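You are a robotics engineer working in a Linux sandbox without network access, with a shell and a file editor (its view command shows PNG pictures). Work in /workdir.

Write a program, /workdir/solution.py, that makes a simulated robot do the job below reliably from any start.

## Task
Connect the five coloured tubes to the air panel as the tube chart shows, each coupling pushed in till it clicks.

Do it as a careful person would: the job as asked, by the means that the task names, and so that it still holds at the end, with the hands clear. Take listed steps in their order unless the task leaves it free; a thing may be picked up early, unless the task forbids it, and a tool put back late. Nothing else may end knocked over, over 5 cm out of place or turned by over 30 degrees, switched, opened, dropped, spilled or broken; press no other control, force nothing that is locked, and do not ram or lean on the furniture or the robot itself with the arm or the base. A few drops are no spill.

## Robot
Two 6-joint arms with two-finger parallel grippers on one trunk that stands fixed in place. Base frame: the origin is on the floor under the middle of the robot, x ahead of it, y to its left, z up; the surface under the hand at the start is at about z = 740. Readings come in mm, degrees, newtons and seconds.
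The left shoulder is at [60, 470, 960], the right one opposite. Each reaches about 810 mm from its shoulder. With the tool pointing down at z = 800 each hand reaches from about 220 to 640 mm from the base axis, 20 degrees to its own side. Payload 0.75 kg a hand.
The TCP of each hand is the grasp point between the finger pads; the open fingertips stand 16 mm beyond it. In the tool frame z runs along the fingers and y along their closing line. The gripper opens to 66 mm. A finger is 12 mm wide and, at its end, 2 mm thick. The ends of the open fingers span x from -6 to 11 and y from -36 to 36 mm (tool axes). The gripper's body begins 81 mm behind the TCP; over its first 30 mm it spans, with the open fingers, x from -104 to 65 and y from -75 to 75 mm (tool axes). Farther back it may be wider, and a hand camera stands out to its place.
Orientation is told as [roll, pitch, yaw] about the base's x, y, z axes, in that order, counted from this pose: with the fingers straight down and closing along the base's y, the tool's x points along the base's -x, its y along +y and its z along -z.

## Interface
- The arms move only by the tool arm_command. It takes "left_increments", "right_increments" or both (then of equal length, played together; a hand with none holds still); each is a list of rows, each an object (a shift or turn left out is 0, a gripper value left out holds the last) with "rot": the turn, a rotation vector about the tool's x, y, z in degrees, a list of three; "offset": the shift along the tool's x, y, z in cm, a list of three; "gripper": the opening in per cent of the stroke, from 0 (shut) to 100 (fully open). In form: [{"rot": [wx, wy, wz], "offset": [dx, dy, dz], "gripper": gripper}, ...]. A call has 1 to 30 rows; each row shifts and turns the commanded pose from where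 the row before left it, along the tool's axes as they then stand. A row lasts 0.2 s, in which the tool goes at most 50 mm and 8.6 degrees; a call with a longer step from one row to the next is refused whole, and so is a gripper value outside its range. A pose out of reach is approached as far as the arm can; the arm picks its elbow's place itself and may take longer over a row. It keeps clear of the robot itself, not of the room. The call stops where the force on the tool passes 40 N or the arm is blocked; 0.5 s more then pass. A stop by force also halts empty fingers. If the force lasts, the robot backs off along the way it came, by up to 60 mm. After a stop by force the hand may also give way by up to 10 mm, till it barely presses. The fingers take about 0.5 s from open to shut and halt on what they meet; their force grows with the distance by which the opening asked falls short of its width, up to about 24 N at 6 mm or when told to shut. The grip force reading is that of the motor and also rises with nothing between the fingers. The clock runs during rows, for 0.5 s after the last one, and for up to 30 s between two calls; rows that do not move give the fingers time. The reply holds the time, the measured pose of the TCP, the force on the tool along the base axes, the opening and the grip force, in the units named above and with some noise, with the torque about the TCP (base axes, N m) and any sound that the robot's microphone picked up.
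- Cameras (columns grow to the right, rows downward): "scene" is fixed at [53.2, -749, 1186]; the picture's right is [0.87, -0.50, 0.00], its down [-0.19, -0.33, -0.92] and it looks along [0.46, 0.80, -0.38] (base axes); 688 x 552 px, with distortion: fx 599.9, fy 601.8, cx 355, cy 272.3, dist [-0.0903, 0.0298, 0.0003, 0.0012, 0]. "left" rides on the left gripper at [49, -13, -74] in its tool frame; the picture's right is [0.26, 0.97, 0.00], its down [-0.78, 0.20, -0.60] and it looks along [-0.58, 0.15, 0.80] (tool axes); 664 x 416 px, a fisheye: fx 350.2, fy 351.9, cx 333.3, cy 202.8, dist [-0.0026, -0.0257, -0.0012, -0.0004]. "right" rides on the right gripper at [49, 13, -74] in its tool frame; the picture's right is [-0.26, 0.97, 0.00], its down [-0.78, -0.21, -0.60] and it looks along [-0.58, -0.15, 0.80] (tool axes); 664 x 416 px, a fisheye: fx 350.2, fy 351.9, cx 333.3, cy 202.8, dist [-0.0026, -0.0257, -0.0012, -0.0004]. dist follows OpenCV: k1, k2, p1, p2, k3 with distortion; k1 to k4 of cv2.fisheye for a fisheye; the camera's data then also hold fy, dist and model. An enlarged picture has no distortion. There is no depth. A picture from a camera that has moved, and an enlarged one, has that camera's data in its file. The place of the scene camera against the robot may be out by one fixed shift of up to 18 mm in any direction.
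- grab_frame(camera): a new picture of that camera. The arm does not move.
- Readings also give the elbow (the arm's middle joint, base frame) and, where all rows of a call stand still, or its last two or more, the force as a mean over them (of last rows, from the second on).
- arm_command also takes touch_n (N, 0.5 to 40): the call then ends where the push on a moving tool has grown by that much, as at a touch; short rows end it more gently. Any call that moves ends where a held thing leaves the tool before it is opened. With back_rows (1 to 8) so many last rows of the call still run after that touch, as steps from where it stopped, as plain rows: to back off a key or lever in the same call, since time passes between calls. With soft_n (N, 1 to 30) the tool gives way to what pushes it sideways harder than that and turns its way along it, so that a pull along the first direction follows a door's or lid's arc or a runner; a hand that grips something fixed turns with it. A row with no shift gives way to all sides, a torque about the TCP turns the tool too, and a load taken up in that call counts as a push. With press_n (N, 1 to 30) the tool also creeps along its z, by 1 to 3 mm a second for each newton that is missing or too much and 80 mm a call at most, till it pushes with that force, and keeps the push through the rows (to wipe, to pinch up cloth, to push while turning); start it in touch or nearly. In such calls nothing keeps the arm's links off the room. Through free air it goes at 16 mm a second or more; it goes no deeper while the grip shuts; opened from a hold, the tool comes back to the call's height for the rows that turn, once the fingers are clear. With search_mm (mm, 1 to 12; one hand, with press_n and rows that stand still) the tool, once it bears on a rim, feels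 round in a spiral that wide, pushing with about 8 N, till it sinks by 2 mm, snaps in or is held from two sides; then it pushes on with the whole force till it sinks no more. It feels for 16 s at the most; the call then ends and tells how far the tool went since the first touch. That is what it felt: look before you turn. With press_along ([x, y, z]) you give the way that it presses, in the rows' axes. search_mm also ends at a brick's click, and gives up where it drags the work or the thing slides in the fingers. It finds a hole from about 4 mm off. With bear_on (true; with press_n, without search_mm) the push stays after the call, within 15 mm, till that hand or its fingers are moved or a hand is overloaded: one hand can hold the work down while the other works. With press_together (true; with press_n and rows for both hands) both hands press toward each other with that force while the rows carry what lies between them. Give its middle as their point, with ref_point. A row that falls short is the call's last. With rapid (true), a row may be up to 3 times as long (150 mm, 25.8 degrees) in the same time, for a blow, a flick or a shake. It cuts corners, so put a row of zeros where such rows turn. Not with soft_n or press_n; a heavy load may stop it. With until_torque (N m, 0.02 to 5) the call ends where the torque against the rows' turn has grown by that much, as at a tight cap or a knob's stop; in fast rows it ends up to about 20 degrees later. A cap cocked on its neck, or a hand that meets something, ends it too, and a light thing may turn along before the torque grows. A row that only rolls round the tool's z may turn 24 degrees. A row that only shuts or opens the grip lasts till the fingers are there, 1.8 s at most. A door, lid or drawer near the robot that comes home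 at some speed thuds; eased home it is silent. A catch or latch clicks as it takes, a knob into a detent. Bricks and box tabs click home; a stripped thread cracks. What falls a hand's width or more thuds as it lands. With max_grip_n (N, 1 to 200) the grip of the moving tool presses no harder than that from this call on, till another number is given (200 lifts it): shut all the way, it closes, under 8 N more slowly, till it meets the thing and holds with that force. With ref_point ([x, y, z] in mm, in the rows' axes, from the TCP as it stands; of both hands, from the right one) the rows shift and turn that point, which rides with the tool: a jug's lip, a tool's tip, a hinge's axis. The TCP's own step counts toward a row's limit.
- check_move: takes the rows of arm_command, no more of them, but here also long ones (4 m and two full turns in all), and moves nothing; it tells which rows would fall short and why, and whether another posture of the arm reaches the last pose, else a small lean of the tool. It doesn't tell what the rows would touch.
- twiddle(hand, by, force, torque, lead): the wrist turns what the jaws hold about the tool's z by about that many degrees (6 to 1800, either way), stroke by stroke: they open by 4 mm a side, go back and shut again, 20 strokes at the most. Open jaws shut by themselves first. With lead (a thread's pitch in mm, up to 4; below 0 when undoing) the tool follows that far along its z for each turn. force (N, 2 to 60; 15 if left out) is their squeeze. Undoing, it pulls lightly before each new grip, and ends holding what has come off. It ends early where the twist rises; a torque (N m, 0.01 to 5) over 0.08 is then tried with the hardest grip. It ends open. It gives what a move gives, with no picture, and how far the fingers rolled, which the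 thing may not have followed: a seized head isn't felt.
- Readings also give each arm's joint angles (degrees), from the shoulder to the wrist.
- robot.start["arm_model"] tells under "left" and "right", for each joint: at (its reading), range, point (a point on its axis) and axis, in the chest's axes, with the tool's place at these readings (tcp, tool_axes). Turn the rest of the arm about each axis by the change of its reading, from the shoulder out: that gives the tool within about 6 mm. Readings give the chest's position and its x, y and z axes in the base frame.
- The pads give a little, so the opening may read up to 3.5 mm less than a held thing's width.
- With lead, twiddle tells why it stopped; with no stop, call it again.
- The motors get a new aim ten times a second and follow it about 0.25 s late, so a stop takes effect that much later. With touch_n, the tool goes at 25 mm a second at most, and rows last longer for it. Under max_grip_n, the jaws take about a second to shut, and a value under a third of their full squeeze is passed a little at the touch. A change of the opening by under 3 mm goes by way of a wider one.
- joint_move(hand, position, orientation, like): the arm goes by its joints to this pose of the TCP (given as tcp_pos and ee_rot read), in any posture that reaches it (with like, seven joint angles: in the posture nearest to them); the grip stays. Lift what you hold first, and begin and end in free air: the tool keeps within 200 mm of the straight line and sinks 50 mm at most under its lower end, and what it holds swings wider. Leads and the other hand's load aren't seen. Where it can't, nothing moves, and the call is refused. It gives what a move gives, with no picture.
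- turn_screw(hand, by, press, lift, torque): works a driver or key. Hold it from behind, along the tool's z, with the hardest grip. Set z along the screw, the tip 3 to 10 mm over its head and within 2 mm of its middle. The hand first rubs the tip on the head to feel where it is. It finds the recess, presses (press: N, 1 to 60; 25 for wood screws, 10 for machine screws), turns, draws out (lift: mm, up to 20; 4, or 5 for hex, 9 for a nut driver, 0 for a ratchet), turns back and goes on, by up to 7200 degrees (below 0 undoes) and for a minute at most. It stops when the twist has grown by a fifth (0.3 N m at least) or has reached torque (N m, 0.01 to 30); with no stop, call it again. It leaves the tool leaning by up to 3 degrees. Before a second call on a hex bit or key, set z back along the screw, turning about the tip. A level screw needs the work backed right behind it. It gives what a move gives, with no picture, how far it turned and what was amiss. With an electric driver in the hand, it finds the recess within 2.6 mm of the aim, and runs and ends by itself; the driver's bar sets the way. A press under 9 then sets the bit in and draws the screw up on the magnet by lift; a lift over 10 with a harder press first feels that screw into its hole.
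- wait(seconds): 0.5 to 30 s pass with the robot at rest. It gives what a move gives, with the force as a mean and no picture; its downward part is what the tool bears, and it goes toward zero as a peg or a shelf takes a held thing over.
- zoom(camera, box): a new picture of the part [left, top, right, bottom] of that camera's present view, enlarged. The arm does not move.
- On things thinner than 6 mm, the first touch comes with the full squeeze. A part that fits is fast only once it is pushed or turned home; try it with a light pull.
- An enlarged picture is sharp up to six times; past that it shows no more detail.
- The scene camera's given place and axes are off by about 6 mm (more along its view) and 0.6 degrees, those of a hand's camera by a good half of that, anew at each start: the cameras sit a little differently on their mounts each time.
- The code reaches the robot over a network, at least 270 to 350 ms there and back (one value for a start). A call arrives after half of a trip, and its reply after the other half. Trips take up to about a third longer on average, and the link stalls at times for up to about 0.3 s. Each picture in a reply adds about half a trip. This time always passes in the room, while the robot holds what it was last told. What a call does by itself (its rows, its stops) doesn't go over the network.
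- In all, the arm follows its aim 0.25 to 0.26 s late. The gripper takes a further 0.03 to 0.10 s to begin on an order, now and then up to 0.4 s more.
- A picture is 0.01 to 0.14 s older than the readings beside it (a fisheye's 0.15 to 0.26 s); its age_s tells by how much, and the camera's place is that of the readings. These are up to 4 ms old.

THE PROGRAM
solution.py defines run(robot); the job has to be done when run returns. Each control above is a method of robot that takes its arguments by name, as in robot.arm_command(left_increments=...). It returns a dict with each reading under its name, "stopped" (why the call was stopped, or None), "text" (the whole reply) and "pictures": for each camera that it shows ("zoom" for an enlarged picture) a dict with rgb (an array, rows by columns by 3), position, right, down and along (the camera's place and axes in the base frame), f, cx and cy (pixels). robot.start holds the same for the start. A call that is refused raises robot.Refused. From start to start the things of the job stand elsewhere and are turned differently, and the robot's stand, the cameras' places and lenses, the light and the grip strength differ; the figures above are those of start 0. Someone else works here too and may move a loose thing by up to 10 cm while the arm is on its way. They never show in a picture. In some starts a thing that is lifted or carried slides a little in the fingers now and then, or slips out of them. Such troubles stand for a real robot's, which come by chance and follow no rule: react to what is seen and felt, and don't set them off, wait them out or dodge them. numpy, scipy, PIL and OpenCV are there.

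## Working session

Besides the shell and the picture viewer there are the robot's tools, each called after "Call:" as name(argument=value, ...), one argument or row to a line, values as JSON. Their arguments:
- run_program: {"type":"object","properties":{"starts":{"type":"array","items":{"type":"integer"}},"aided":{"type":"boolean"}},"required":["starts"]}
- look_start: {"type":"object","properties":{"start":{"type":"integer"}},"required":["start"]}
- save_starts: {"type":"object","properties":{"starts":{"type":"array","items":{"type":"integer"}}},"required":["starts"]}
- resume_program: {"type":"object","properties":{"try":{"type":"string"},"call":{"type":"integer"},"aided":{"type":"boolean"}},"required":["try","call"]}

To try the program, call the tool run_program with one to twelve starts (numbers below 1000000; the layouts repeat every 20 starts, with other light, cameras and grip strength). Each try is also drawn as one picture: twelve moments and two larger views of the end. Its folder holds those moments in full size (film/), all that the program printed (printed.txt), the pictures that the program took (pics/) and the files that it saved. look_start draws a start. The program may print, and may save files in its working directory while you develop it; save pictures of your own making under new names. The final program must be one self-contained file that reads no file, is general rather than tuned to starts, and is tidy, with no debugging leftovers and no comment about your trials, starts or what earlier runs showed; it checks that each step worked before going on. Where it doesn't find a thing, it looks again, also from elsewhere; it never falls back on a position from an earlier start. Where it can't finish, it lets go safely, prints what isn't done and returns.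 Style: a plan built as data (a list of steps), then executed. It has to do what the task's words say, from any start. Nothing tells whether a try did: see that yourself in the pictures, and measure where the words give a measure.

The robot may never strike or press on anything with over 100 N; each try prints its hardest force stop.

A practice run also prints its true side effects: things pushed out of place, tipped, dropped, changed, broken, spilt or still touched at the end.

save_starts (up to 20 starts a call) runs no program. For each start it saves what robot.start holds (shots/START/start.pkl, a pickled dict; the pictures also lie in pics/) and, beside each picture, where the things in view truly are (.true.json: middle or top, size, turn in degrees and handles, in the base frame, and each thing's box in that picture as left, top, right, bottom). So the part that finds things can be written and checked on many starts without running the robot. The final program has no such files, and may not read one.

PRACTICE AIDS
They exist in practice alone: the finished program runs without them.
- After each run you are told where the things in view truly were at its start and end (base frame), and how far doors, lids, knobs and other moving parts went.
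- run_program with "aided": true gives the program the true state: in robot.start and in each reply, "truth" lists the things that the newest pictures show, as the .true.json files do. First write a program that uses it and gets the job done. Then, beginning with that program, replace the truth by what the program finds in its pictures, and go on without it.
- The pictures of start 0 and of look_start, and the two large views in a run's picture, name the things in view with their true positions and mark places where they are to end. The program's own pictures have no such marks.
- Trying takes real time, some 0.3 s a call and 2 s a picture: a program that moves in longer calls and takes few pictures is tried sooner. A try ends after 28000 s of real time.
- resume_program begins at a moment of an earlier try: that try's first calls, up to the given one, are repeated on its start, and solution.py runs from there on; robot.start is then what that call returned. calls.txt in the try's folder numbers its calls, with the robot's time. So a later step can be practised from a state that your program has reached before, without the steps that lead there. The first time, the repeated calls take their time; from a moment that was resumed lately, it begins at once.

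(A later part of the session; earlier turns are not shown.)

View /workdir/v/a.png

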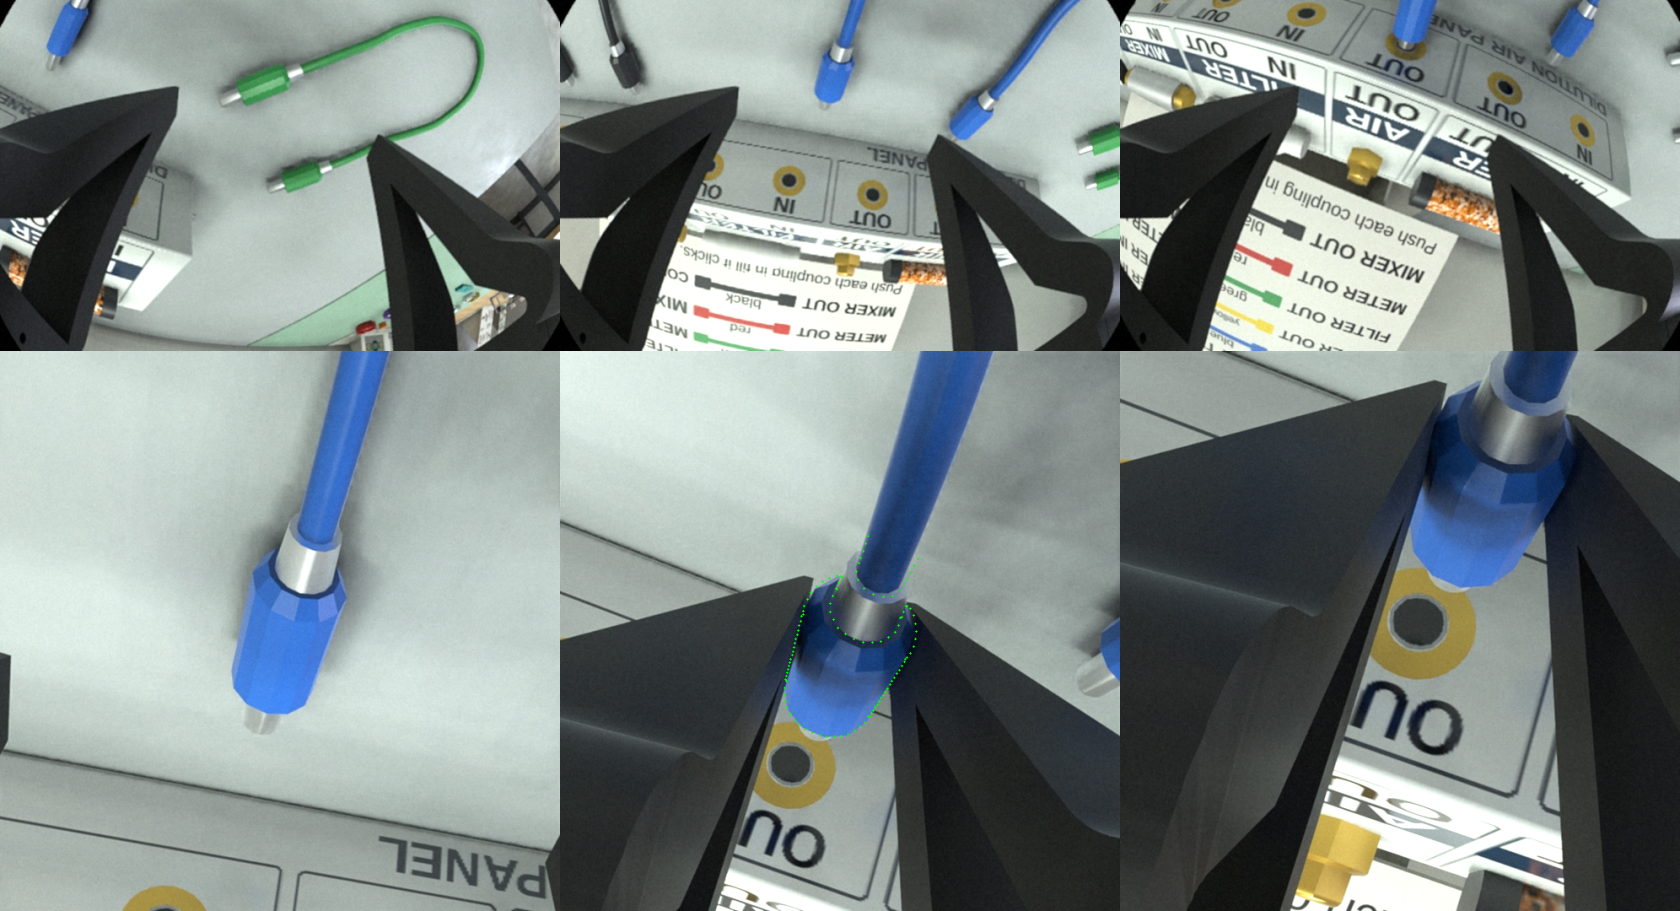

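```bash
cd /workdir && ls -la . src dev runs && wc -l src/*.py dev/*.py && cat src/00_head.py src/10_picture.py
```

```text
.:
total 80
drwxr-xr-x  9 agent agent  4096 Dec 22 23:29 .
drwxr-xr-x 22 root  root   4096 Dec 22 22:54 ..
-rw-r--r--  1 agent agent     0 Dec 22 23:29 dbg.txt
drwxr-xr-x  2 agent agent  4096 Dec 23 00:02 dev
drwxr-xr-x  2 agent agent  4096 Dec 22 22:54 pics
drwxr-xr-x 12 agent agent  4096 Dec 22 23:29 runs
drwxr-xr-x 22 agent agent  4096 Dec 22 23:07 shots
-rw-r--r--  1 agent agent 41374 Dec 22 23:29 solution.py
drwxr-xr-x  2 agent agent  4096 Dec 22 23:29 src
drwxr-xr-x  3 agent agent  4096 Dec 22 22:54 start0
drwxr-xr-x  2 agent agent  4096 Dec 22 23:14 v

dev:
total 88688
drwxr-xr-x 2 agent agent     4096 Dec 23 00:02 .
drwxr-xr-x 9 agent agent     4096 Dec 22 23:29 ..
-rw-r--r-- 1 agent agent      812 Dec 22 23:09 base.py
-rw-r--r-- 1 agent agent     1982 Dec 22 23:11 cam.py
-rw-r--r-- 1 agent agent     4229 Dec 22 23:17 coarse.pkl
-rw-r--r-- 1 agent agent     5469 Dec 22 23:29 exp1.py
-rw-r--r-- 1 agent agent     2279 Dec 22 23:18 exp_head.py
-rw-r--r-- 1 agent agent     1856 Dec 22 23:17 kin.py
-rw-r--r-- 1 agent agent     1105 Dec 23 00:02 off.py
-rw-r--r-- 1 agent agent     7310 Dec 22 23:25 panel.py
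-rw-r--r-- 1 agent agent     1938 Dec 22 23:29 rec.py
-rw-r--r-- 1 agent agent  7920097 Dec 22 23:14 scenecal.pkl
-rw-r--r-- 1 agent agent      810 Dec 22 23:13 sheet.py
-rw-r--r-- 1 agent agent      783 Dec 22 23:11 t1.py
-rw-r--r-- 1 agent agent      960 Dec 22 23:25 t10.py
-rw-r--r-- 1 agent agent     1242 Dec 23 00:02 t11.py
-rw-r--r-- 1 agent agent      662 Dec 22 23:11 t2.py
-rw-r--r-- 1 agent agent     2399 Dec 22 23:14 t3.py
-rw-r--r-- 1 agent agent     2755 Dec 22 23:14 t4.py
-rw-r--r-- 1 agent agent     2051 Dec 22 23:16 t5.py
-rw-r--r-- 1 agent agent      778 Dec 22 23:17 t6.py
-rw-r--r-- 1 agent agent     1335 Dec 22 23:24 t7.py
-rw-r--r-- 1 agent agent     1329 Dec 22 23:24 t8.py
-rw-r--r-- 1 agent agent     1728 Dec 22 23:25 t9.py
-rw-r--r-- 1 agent agent 82787684 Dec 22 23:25 track.pkl

runs:
total 48
drwxr-xr-x 12 agent agent 4096 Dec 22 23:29 .
drwxr-xr-x  9 agent agent 4096 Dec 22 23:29 ..
drwxr-xr-x  4 agent agent 4096 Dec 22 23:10 002_start0
drwxr-xr-x  4 agent agent 4096 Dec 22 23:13 003_start0
drwxr-xr-x  4 agent agent 4096 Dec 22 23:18 004_start0
drwxr-xr-x  4 agent agent 4096 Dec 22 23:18 004_start7
drwxr-xr-x  4 agent agent 4096 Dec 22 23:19 005_start3
drwxr-xr-x  4 agent agent 4096 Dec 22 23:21 006_start3
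drwxr-xr-x  4 agent agent 4096 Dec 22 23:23 007_start0
drwxr-xr-x  4 agent agent 4096 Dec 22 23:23 007_start15
drwxr-xr-x  4 agent agent 4096 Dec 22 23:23 007_start2
drwxr-xr-x  4 agent agent 4096 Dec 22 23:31 008_start0

src:
total 52
drwxr-xr-x 2 agent agent 4096 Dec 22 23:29 .
drwxr-xr-x 9 agent agent 4096 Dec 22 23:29 ..
-rw-r--r-- 1 agent agent 4433 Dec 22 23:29 00_head.py
-rw-r--r-- 1 agent agent 5329 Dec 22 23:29 10_picture.py
-rw-r--r-- 1 agent agent 7352 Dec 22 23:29 20_panel.py
-rw-r--r-- 1 agent agent 7178 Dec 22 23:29 30_coupling.py
-rw-r--r-- 1 agent agent 9675 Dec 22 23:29 40_arm.py
  121 src/00_head.py
  113 src/10_picture.py
  134 src/20_panel.py
  135 src/30_coupling.py
  194 src/40_arm.py
   21 dev/base.py
   46 dev/cam.py
   88 dev/exp1.py
   31 dev/exp_head.py
   41 dev/kin.py
   19 dev/off.py
  145 dev/panel.py
   41 dev/rec.py
   16 dev/sheet.py
   16 dev/t1.py
   14 dev/t10.py
   20 dev/t11.py
   11 dev/t2.py
   39 dev/t3.py
   41 dev/t4.py
   36 dev/t5.py
   12 dev/t6.py
   22 dev/t7.py
   18 dev/t8.py
   26 dev/t9.py
 1400 total
"""Connect the five coloured tubes to the air panel as its tube chart shows.

The panel is found in the pictures and then serves as a calibration target for both arms and
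their cameras. Each coupling is found on the table, gripped by its body, measured in the
fingers, lined up with its port and pushed in till it clicks. Lengths are in mm.
"""
import math
from collections import namedtuple

import cv2
import numpy as np
from scipy.spatial.transform import Rotation

# The panel's modules with their ports, from left to right, and the tube chart.
MODULES = [("DRYER", "IN", "OUT"), ("AIR", "OUT"), ("FILTER", "IN", "OUT"),
           ("MIXER", "IN", "OUT"), ("METER", "IN", "OUT"), ("COUNTER", "IN")]
CHART = {"blue": ("AIR OUT", "DRYER IN"),
         "yellow": ("DRYER OUT", "FILTER IN"),
         "green": ("FILTER OUT", "METER IN"),
         "red": ("METER OUT", "MIXER IN"),
         "black": ("MIXER OUT", "COUNTER IN")}
PORTS = [f"{name} {way}" for name, *ways in MODULES for way in ways]

# The panel's own frame: origin on the table under the middle of its front, x into it, y left.
TABLE_Z = 740.0
PORT_PITCH, PORT_HEIGHT, RING_OUTER, RING_INNER = 55.0, 39.0, 10.4, 5.45
PANEL_HEIGHT, PANEL_DEPTH, PANEL_HALF = 67.2, 100.0, 296.0
BORDERS = PORT_PITCH * (len(PORTS) / 2 - np.cumsum([0] + [len(m) - 1 for m in MODULES]))
FRAME_GAP, FRAME_HEIGHTS, FRAME_ON_TOP, NAME_STRIP = 2.3, (18.4, 62.6), 4.0, (25.0, 47.2)

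# A coupling along its axis, from its middle toward its nose: (from, radius, to, radius, coloured).
TIP, SHOULDER, BODY_RADIUS = 24.5, 11.5, 7.9
PROFILE = [(-60.0, 3.0, -24.5, 3.0, True), (-24.5, 4.1, -16.5, 4.75, False),
           (-16.5, 5.85, -13.3, BODY_RADIUS, True), (-13.3, BODY_RADIUS, 11.0, BODY_RADIUS, True),
           (11.0, BODY_RADIUS, SHOULDER, 7.4, True), (SHOULDER, 4.0, TIP, 4.0, False)]
HUES = {"red": 2.0, "yellow": 50.0, "green": 133.0, "blue": 219.0}

SIDES = {"left": 1, "right": -1}
STROKE, FINGER_END = 66.0, 16.0
X, Y, Z = np.eye(3)
DOWN = np.diag([-1.0, 1.0, -1.0])


class Setback(Exception):
    """A step did not work out; it may be tried anew."""


# ---------------------------------------------------------------- geometry

def unit(v):
    return v / (np.linalg.norm(v, axis=-1, keepdims=True) + 1e-12)


def turn(vector):
    return cv2.Rodrigues(np.asarray(vector, float))[0]


def turn_of(matrix):
    return Rotation.from_matrix(matrix).as_rotvec()


def level(angle):
    return np.array([math.cos(angle), math.sin(angle), 0.0])


def heading(axis):
    return math.atan2(axis[1], axis[0])


class Pose(namedtuple("Pose", "p R")):
    """A place and three axes (the columns of R)."""

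    def __matmul__(self, other):
        return Pose(self.at(other.p), self.R @ other.R)

    def at(self, local):
        return self.p + np.asarray(local, float) @ self.R.T

    def local(self, points):
        return (np.asarray(points, float) - self.p) @ self.R

    def inverse(self):
        return Pose(-self.p @ self.R, self.R.T)

    def shifted(self, by):
        return Pose(self.p + by, self.R)

    def moved(self, twist, pivot):
        R = turn(twist[3:])
        return Pose(pivot + R @ (self.p - pivot) + twist[:3], R @ self.R)

    def toward(self, other, share):
        return Pose(self.p + share * (other.p - self.p), turn(share * turn_of(other.R @ self.R.T)) @ self.R)


def along(place, axis):
    """The pose whose x runs along the axis and whose y is level."""
    left = unit(np.cross(Z, axis))
    return Pose(np.asarray(place, float), np.array([axis, left, np.cross(axis, left)]).T)


def tool_axes(lean, roll=0.0):
    """The hand over a level x axis: leaning back, then rolled about that axis (degrees)."""
    return turn(X * math.radians(roll)) @ turn(-Y * math.radians(lean)) @ DOWN


def port_place(port):
    return np.array([0.0, ((len(PORTS) - 1) / 2 - port) * PORT_PITCH, PORT_HEIGHT])


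def fit(misses, x, sigma, weight=1.0, softs=(8, 4, 2, 2)):
    """Robust least squares with a prior of that spread about zero; gives x, its information, the misses."""
    prior = np.diag(1 / np.asarray(sigma, float) ** 2)
    for soft in softs:
        r = misses(x)
        J = np.array([(misses(x + d) - r) / d.max() for d in np.diag(sigma) / 100]).T
        w = weight / (1 + (r / soft) ** 2)
        information = J.T @ (J * w[:, None]) + prior
        x = x - np.linalg.solve(information, J.T @ (w * r) + prior @ x)
    return x, information, misses(x)


# ---------------------------------------------------------------- pictures

class Picture:
    """A picture with its lens and its camera's pose (axes: right, down, along)."""

    def __init__(self, data):
        axes = np.array([data["right"], data["down"], data["along"]], float).T
        self.pose = Pose(np.array(data["position"], float), Rotation.from_matrix(axes).as_matrix())
        self.f = np.array([data["f"], data.get("fy", data["f"])], float)
        self.c = np.array([data["cx"], data["cy"]], float)
        self.model = data.get("model")
        self.dist = np.array(data.get("dist", np.zeros(5)), float)
        self.rgb = cv2.GaussianBlur(np.asarray(data["rgb"], np.float32), (0, 0), 0.6 if self.model else 1.4)
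        self.size = np.array(self.rgb.shape[1::-1])
        self.hidden = np.zeros(self.rgb.shape[:2], bool)

    def project(self, points, pose=None):
        x, y, z = np.moveaxis((pose or self.pose).local(points), -1, 0)
        k = self.dist
        if self.model == "fisheye":
            r = np.hypot(x, y) + 1e-9
            t = np.minimum(np.arctan2(r, z), 1.45)
            t2 = t * t
            s = t * (1 + t2 * (k[0] + t2 * (k[1] + t2 * (k[2] + t2 * k[3])))) / r
            u, v = x * s, y * s
        else:
            x, y = x / np.maximum(z, 1e-3), y / np.maximum(z, 1e-3)
            r2 = np.minimum(x * x + y * y, 1.5)
            s = 1 + r2 * (k[0] + r2 * (k[1] + r2 * k[4]))
            u = x * s + 2 * k[2] * x * y + k[3] * (r2 + 2 * x * x)
            v = y * s + k[2] * (r2 + 2 * y * y) + 2 * k[3] * x * y
        return np.stack([u, v], -1) * self.f + self.c

    def shows(self, points, margin=0):
        uv = self.project(points)
        ahead = unit(self.pose.local(points))[..., 2] > 0.55
        return ahead & (uv > margin).all(-1) & (uv < self.size - 1 - margin).all(-1)

    def scale(self, points):
        """Pixels per mm at these points."""
        return self.f[0] / np.linalg.norm(points - self.pose.p, axis=-1)

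    def grey(self):
        return np.log(self.rgb.mean(2) + 10)

    def yellowness(self):
        r, g, b = np.moveaxis(self.rgb, 2, 0)
        return (np.minimum(r, g) - b) / (r + g + b + 60)

    def white(self):
        """The colour of the table and the panel in this picture."""
        pixels = self.rgb[::4, ::4].reshape(-1, 3)
        top, low = pixels.max(1), pixels.min(1)
        plain = pixels[(top - low < 0.3 * top) & (low > 0.45 * np.percentile(low, 90))]
        return np.median(plain if len(plain) else pixels, axis=0) + 1

    def colour(self, name):
        """How much each pixel looks like that tube, from 0 to 1; NaN where the view is blocked."""
        rgb = self.rgb / self.white()
        hue, saturation, value = np.moveaxis(cv2.cvtColor(rgb, cv2.COLOR_RGB2HSV), 2, 0)
        chroma = saturation * value / (value + 0.15)
        if name == "black":
            like = ramp(value, 0.55, 0.25) * ramp(chroma, 0.35, 0.2)
        else:
            like = ramp(chroma, 0.15, 0.45) * ramp(np.abs((hue - HUES[name] + 180) % 360 - 180), 34, 20)
        return np.where(self.hidden, np.nan, like).astype(np.float32)


def ramp(value, zero, one):
    return np.clip((value - zero) / (one - zero), 0, 1)


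def sample(image, pixels):
    """The image's values at these pixels; NaN outside it."""
    flat = np.asarray(pixels, np.float32).reshape(-1, 2)
    grid = np.pad(flat, ((0, -len(flat) % 1024), (0, 0))).reshape(-1, 1024, 2)
    out = cv2.remap(image, grid, None, cv2.INTER_LINEAR, borderMode=cv2.BORDER_CONSTANT, borderValue=(np.nan,) * 4)
    return out.reshape(-1, *image.shape[2:])[:len(flat)].reshape(pixels.shape[:-1] + image.shape[2:])


def peak(response):
    """Each row's highest peak: its place, counted from the row's middle, and its height."""
    r = np.nan_to_num(response, nan=-9.0)
    rows, k = np.arange(len(r)), 1 + r[:, 1:-1].argmax(1)
    a, b, c = r[rows, k - 1], r[rows, k], r[rows, k + 1]
    real = (b >= a) & (b >= c) & (a > -9) & (c > -9)
    fraction = np.clip(0.5 * (c - a) / np.maximum(2 * b - a - c, 1e-6), -0.5, 0.5)
    return k + fraction - (r.shape[1] - 1) / 2, np.where(real, b, 0)


def cross_sections(picture, image, points, tangents, normals, count=20):
    """Profiles of the image across model edges, with the pixels, directions and steps they run on."""
    uv = picture.project(points)
    run = picture.project(points + 0.5 * tangents) - uv
    across = unit(run)[:, ::-1] * [1, -1]
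    scale = 2 * ((picture.project(points + 0.5 * normals) - uv) * across).sum(1)
    across *= np.sign(scale)[:, None]
    step = np.maximum(0.25 * np.abs(scale), 0.5)
    at = uv[:, None] + (across * step[:, None])[:, None] * np.arange(-count, count + 1)[:, None]
    profiles = sum(sample(image, at + side * run[:, None]) for side in (-1, 0, 1)) / 3
    return profiles, uv, across, step, np.clip(np.linalg.norm(run, axis=1) / 1.25, 0, 1)


def fall(profiles):
    """How much the profiles drop at each place; four places are lost at each end."""
    return (profiles[:, 2:-6] - profiles[:, 6:-2] + 0.5 * (profiles[:, 3:-5] - profiles[:, 5:-3])) / 1.5


def nearest_edges(response, step, limit):
    offsets = np.abs(np.arange(response.shape[1]) - response.shape[1] // 2)
    return peak(np.where(offsets * step[:, None] > (np.maximum(limit, 1.5) + step)[:, None], np.nan, response))
```

```bash
cd /workdir && cat src/20_panel.py src/30_coupling.py
```

```text
# ---------------------------------------------------------------- the panel

RING, LINE, STRIP = range(3)
Fix = namedtuple("Fix", "pose pivot information marks rings borders")


def panel_marks():
    """Points on the panel's printed edges: place, normal in the face, the face's normal, kind."""
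    marks = []
    for port in range(len(PORTS)):
        for radius, sign, count in ((RING_OUTER, 1, 28), (RING_INNER, -1, 12)):
            for angle in np.linspace(0, 2 * np.pi, count, endpoint=False):
                out = Y * math.cos(angle) + Z * math.sin(angle)
                marks.append((port_place(port) + radius * out, sign * out, -X, RING))
    for left, right in zip(BORDERS[:-1] - FRAME_GAP, BORDERS[1:] + FRAME_GAP):
        for y in np.arange(left - 4, right + 3, -5.0):
            marks += [([0, y, z], Z, -X, LINE) for z in FRAME_HEIGHTS]
            marks += [([x, y, PANEL_HEIGHT], out, Z, STRIP) for x, out in zip(NAME_STRIP, (-X, X))]
            marks.append(([FRAME_ON_TOP, y, PANEL_HEIGHT], X, Z, LINE))
        for y, out in ((left, Y), (right, -Y)):
            marks += [([0, y, z], out, -X, LINE) for z in np.arange(22, 60, 4.0)]
            marks += [([x, y + 0.4 * out[1], PANEL_HEIGHT], out, Z, STRIP) for x in np.arange(28, 46, 3.0)]
    return [np.array(column) for column in zip(*marks)]


MARKS = panel_marks()


def spot_panel(picture):
    """The best place for the panel in an overview, by its name strips and rings: (score, pose)."""
    cell = 2.5

    def band(image, start, end, axis):
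        width = max(1, round((end - start) / cell))
        mean = cv2.blur(image, (width, 1) if axis else (1, width), borderType=cv2.BORDER_REPLICATE)
        return np.roll(mean, -round((start + end) / 2 / cell), axis)

    def beside(image, y):
        return np.roll(image, -round(y / cell), 1)

    grey, yellow = picture.grey(), picture.yellowness()
    grid = np.stack(np.meshgrid(np.arange(350, 800, cell), np.arange(-700, 700, cell), [TABLE_Z], indexing="ij"), -1)[:, :, 0]
    half, rim, best = BORDERS[0], round((BORDERS[0] + 60) / cell), (-np.inf, None)
    for yaw in np.radians(np.arange(-18, 18.1, 1.5)):
        floor = grid @ turn(Z * yaw).T
        top = np.nan_to_num(sample(grey, picture.project(floor + Z * PANEL_HEIGHT)))
        strip = band(top, NAME_STRIP[0] + 1, NAME_STRIP[1] - 1, 0)
        dark = ramp(np.minimum(band(top, 0, 24, 0), band(top, 49, 56, 0)) - strip, 0, 0.35)
        gap = ramp(strip - np.maximum(band(strip, 4, 10, 1), band(strip, -10, -4, 1)), 0, 0.3)
        front = band(np.nan_to_num(sample(yellow, picture.project(floor + Z * PORT_HEIGHT))), -10, 10, 0)
        ring = ramp(band(front, -10, 10, 1) - np.maximum(band(front, 15, 35, 1), band(front, -35, -15, 1)), 0, 0.06)
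        gap, ring = cv2.dilate(gap, np.ones((1, 3))), cv2.dilate(ring, np.ones((3, 3)))
        score = 10 * band(dark, -half, half, 1) - band(dark, half + 5, half + 60, 1) - band(dark, -half - 60, -half - 5, 1)
        score += sum(beside(gap, y) for y in BORDERS[1:-1])
        score += sum(beside(ring, port_place(i)[1]) * (1 if 0 <= i < len(PORTS) else -1) for i in range(-1, len(PORTS) + 1))
        score, floor = score[:-25, rim:-rim], floor[:-25, rim:-rim]
        at = np.unravel_index(score.argmax(), score.shape)
        if score[at] > best[0]:
            best = (float(score[at]), Pose(floor[at], turn(Z * yaw)))
    return best


def spot_rings(picture, panel, reach):
    """Rings within reach of their expected places: where they are on the panel and in the picture."""
    k = np.arange(-15, 16)
    radius = np.hypot(*np.meshgrid(k, k))
    template = ((radius > RING_INNER) & (radius < RING_OUTER)).astype(np.float32)
    side, up = np.meshgrid(*[np.arange(-reach - 15, reach + 16)] * 2)
    yellow, found = picture.yellowness(), []
    for port in range(len(PORTS)):
        centre = panel.at(port_place(port))
        sight = unit(centre - picture.pose.p)
        if sight @ panel.R[:, 0] > 0.5 and sight @ picture.pose.R[:, 2] > 0.55:
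            pixels = picture.project(panel.at(port_place(port) + side[..., None] * Y + up[..., None] * Z))
            patch = np.nan_to_num(sample(yellow, pixels))
            match = cv2.matchTemplate(patch, template, cv2.TM_CCOEFF_NORMED)
            match *= cv2.matchTemplate(patch, template, cv2.TM_CCOEFF) > 5
            v, u = np.unravel_index(match.argmax(), match.shape)
            if match[v, u] > 0.65:
                found.append((centre, pixels[v + 15, u + 15]))
    return found


def fix_on_panel(picture, panel, pivot, shift, tilt, reach=0):
    """The camera's pose as the panel's marks give it, or None. shift and tilt: how far it may be off."""
    start, x = picture.pose, np.zeros(6)
    sigma = np.repeat([shift, math.radians(tilt)], 3)

    def settle(x, points, targets, across, noise, weight=1.0, softs=(8, 4, 2, 2)):
        def misses(x):
            return ((picture.project(points, start.moved(x, pivot)) - targets) * across).sum(1) / noise
        result = fit(misses, x, sigma, weight, softs)
        picture.pose = start.moved(result[0], pivot)
        return result

    try:
        for span in (reach, min(reach, 12)) if reach else ():
            rings = spot_rings(picture, panel, span)
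            if rings:
                points, targets = (np.repeat(column, 2, axis=0) for column in zip(*rings))
                across = np.tile(np.eye(2), (len(rings), 1))
                x = settle(x, points, targets, across, 0.7 * picture.scale(points), softs=(1e3, 20, 8, 4, 2))[0]
        points, normals, faces, kinds = panel.at(MARKS[0]), MARKS[1] @ panel.R.T, MARKS[2] @ panel.R.T, MARKS[3]
        keep = picture.shows(points) & ((unit(picture.pose.p - points) * faces).sum(1) > 0.3)
        if keep.sum() < 15:
            return None
        points, normals, faces, kinds = points[keep], normals[keep], faces[keep], kinds[keep]
        image = np.dstack([picture.grey(), picture.yellowness()])
        image[picture.hidden] = np.nan
        for span in (3.0, 2.5, 2.0, 1.5, 1.0, 1.0):
            profiles, uv, across, step, weight = cross_sections(picture, image, points, np.cross(normals, faces), normals)
            grey, light = profiles[..., 0], np.exp(profiles[..., 0])
            response = np.choose(kinds[:, None], [
                fall(profiles[..., 1]) / 0.045,
                (np.minimum(grey[:, :-8], grey[:, 8:]) - grey[:, 4:-4]) / 0.12,
                -fall(light) / (0.25 * np.nan_to_num(light).max(1, keepdims=True) + 1)])
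            scale = picture.scale(points)
            where, height = nearest_edges(response, step, span * scale * np.where(kinds == LINE, 0.7, 1))
            use = height > 0.5
            if use.sum() < 15:
                return None
            targets = uv + across * (where * step)[:, None]
            noise = span * np.maximum(0.2 * scale, 0.45)
            x, information, r = settle(x, points[use], targets[use], across[use], noise[use], weight[use])
        good = np.abs(r) < 2
        if good.mean() < 0.75:
            return None
        border = (kinds != RING) & (np.abs(normals @ panel.R[:, 1]) > 0.9)
        counts = [int(mask[use][good].sum()) for mask in (kinds >= 0, kinds == RING, border)]
        return Fix(picture.pose, start.moved(x, pivot).at(start.local(pivot)), information, *counts)
    finally:
        picture.pose = start


# ---------------------------------------------------------------- the couplings

Coupling = namedtuple("Coupling", "place axis score")


def spots(lengthwise, sideways):
    return np.array([(s, t) for s in lengthwise for t in sideways], float)


# Where a coupling shows its colour and where it doesn't: (spots, radius there, coloured, weight).
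PATTERN = [(spots((-11, -7, -3, 1, 5, 8), (-5.5, 0, 5.5)), BODY_RADIUS, True, 3.0),
           (spots((-21.5, -19.5), (-1.5, 0, 1.5)), 4.4, False, 1.5),
           (spots((-27, -30, -33), (0,)), 3.0, True, 1.5),
           (spots((19, 22, 27), (-1.5, 1.5)), 4.0, False, 1.5),
           (spots((-10, -3, 4, 9), (-11, 11)), 0.0, False, 1.5),
           (spots((-31, -25, 21, 26), (-7.5, 7.5)), 0.0, False, 1.0)]


def likeness(picture, image, places, axes):
    """How well couplings at these places, pointing along these axes, match the colour image: -1 to 1."""
    sight = picture.pose.p - places
    near = unit(sight - axes * (sight * axes).sum(1, keepdims=True))
    side = np.cross(axes, near)
    total = 0.0
    for at, radius, coloured, weight in PATTERN:
        rise = np.sqrt(np.maximum(radius ** 2 - at[:, 1:] ** 2, 0))
        points = places[:, None] + axes[:, None] * at[:, :1] + side[:, None] * at[:, 1:] + near[:, None] * rise
        agreement = np.nan_to_num(2 * sample(image, picture.project(points)) - 1).mean(1)
        total = total + weight * (agreement if coloured else -agreement)
    return total / sum(group[3] for group in PATTERN)


def shows_colour(eye, targets):
    """Whether the rays from the eye to the targets (a coupling's frame) first meet a coloured part."""
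    depths = np.arange(-50, 50, 0.2)[:, None]
    points = targets[:, None] + unit(targets - eye)[:, None] * depths
    s, r = points[..., 0], np.hypot(points[..., 1], points[..., 2])
    hit = np.zeros(s.shape, int)
    for s0, r0, s1, r1, coloured in PROFILE:
        hit[(s >= s0) & (s < s1) & (r < r0 + (r1 - r0) * (s - s0) / (s1 - s0))] = 1 + coloured
    return hit[np.arange(len(hit)), (hit > 0).argmax(1)] == 2


def outline(eye):
    """The edges of a coupling's colour as seen from the eye: points, tangents, normals out of the colour."""
    facing, points, tangents = math.atan2(eye[2], eye[1]), [], []
    for s, radius in ((-24.5, 3.0), (-24.5, 4.1), (-16.5, 4.75), (-16.5, 5.85), (-13.3, BODY_RADIUS), (11.2, 7.8)):
        for angle in facing + np.linspace(0, 2 * np.pi, round(5 * radius), endpoint=False):
            out = Y * math.cos(angle) + Z * math.sin(angle)
            points.append(X * s + radius * out)
            tangents.append(np.cross(X, out))
    for s0, r0, s1, r1, _ in [(-31.0, 3.0, -24.5, 3.0, True)] + PROFILE[1:4]:
        slope = (r1 - r0) / (s1 - s0)
        cosine = (r0 + slope * (eye[0] - s0)) / math.hypot(eye[1], eye[2])
        for angle in facing + math.acos(cosine) * np.array([-1, 1]) if abs(cosine) < 1 else ():
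            out = Y * math.cos(angle) + Z * math.sin(angle)
            for s in np.arange(s0 + 1, s1 - 0.5, 1.3):
                points.append(X * s + (r0 + slope * (s - s0)) * out)
                tangents.append(unit(X + slope * out))
    points, tangents = np.array(points), np.array(tangents)
    normals = unit(np.cross(tangents, points - eye))
    inside, outside = (shows_colour(eye, points + side * 0.2 * normals) for side in (-1, 1))
    edge = inside != outside
    return points[edge], tangents[edge], (normals * np.where(inside, 1, -1)[:, None])[edge]


def refine_coupling(picture, image, guess, expected, sigma):
    """Fit a coupling's outline to the colour image, from a guess and with a prior about the expected pose.

    sigma: the prior's spread along the expected pose's x, y, z and about its y and z.
    Gives the pose (x toward the nose) and the share of the outline that was found."""
    def posed(x):
        return expected @ Pose(x[:3], turn([0, x[3], x[4]]))

    axis = guess.R[:, 0] @ expected.R
    swing = unit(np.cross(X, axis)) * math.acos(min(1, axis[0]))
    x, found = np.r_[expected.local(guess.p), swing[1:]], 0.0
    for count, span in enumerate((3.0, 2.5, 2.0, 1.5, 1.0, 0.7, 0.7)):
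        pose = posed(x)
        if count % 3 == 0:
            points, tangents, normals = outline(pose.local(picture.pose.p))
        profiles, uv, across, step, weight = cross_sections(picture, image, pose.at(points), tangents @ pose.R.T, normals @ pose.R.T)
        scale = picture.scale(pose.at(points))
        where, height = nearest_edges(fall(profiles), step, span * scale)
        use = height > 0.15
        if use.sum() < 12:
            return guess, 0.0
        targets, noise = uv + across * (where * step)[:, None], span * np.maximum(0.25 * scale, 0.6)

        def misses(x):
            return ((picture.project(posed(x).at(points[use])) - targets[use]) * across[use]).sum(1) / noise[use]

        x, _, r = fit(misses, x, sigma, (weight * ramp(height, 0, 0.4))[use], (4, 2, 1.5))
        found = (np.abs(r) < 2).sum() / len(points)
    return posed(x), found


def table_grid(panel, cell):
    """Points of the table in front of and beside the panel, at the height of a lying coupling's axis."""
    x, y = np.meshgrid(np.arange(-380, 120, cell), np.arange(-640, 640, cell), indexing="ij")
    return panel.at(np.stack([x, y, np.full(x.shape, 8.0)], -1))


def spot_couplings(picture, colour, panel):
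    """The couplings of that colour that lie on the table in this picture, the likeliest first."""
    image, cell = picture.colour(colour), 2.0
    grid = table_grid(panel, cell)
    sight = unit(picture.pose.p - grid)
    seen = picture.shows(grid) & (sight[..., 2] > 0.35) & (picture.scale(grid) > 0.55)
    disc = cv2.getStructuringElement(cv2.MORPH_ELLIPSE, (7, 7)).astype(np.float32)
    top = np.nan_to_num(sample(image, picture.project(grid))) * seen
    mass = cv2.filter2D(top, -1, disc / disc.sum())
    blob = mass - 0.9 * cv2.blur(top, (21, 21))
    peaks = np.argwhere((blob == cv2.dilate(blob, np.ones((7, 7)))) & (mass > 0.6) & (blob > 0.25))
    steps = np.array([(s, t, angle) for s in np.arange(-7.5, 12.6, 2.5) for t in (-3, 0, 3)
                      for angle in np.radians(np.arange(0, 360, 10))])
    axes = np.c_[np.cos(steps[:, 2]), np.sin(steps[:, 2]), np.zeros(len(steps))]
    shifts = axes * steps[:, :1] + np.cross(Z, axes) * steps[:, 1:2]
    found = []
    for i, j in sorted(peaks, key=lambda at: -blob[tuple(at)])[:12]:
        scores = likeness(picture, image, grid[i, j] + shifts, axes)
        best = scores.argmax()
        if scores[best] > 0.4:
            guess = along(grid[i, j] + shifts[best], axes[best])
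            pose, _ = refine_coupling(picture, image, guess, guess, (5, 5, 1.0, 0.05, 0.2))
            score = likeness(picture, image, pose.p[None], pose.R[None, :, 0])[0]
            found.append(Coupling(pose.p, pose.R[:, 0], score) if score > scores[best] - 0.1
                         else Coupling(guess.p, axes[best], scores[best]))
    distinct = []
    for coupling in sorted(found, key=lambda c: -c.score):
        if all(np.linalg.norm(coupling.place - other.place) > 14 for other in distinct):
            distinct.append(coupling)
    return distinct
```

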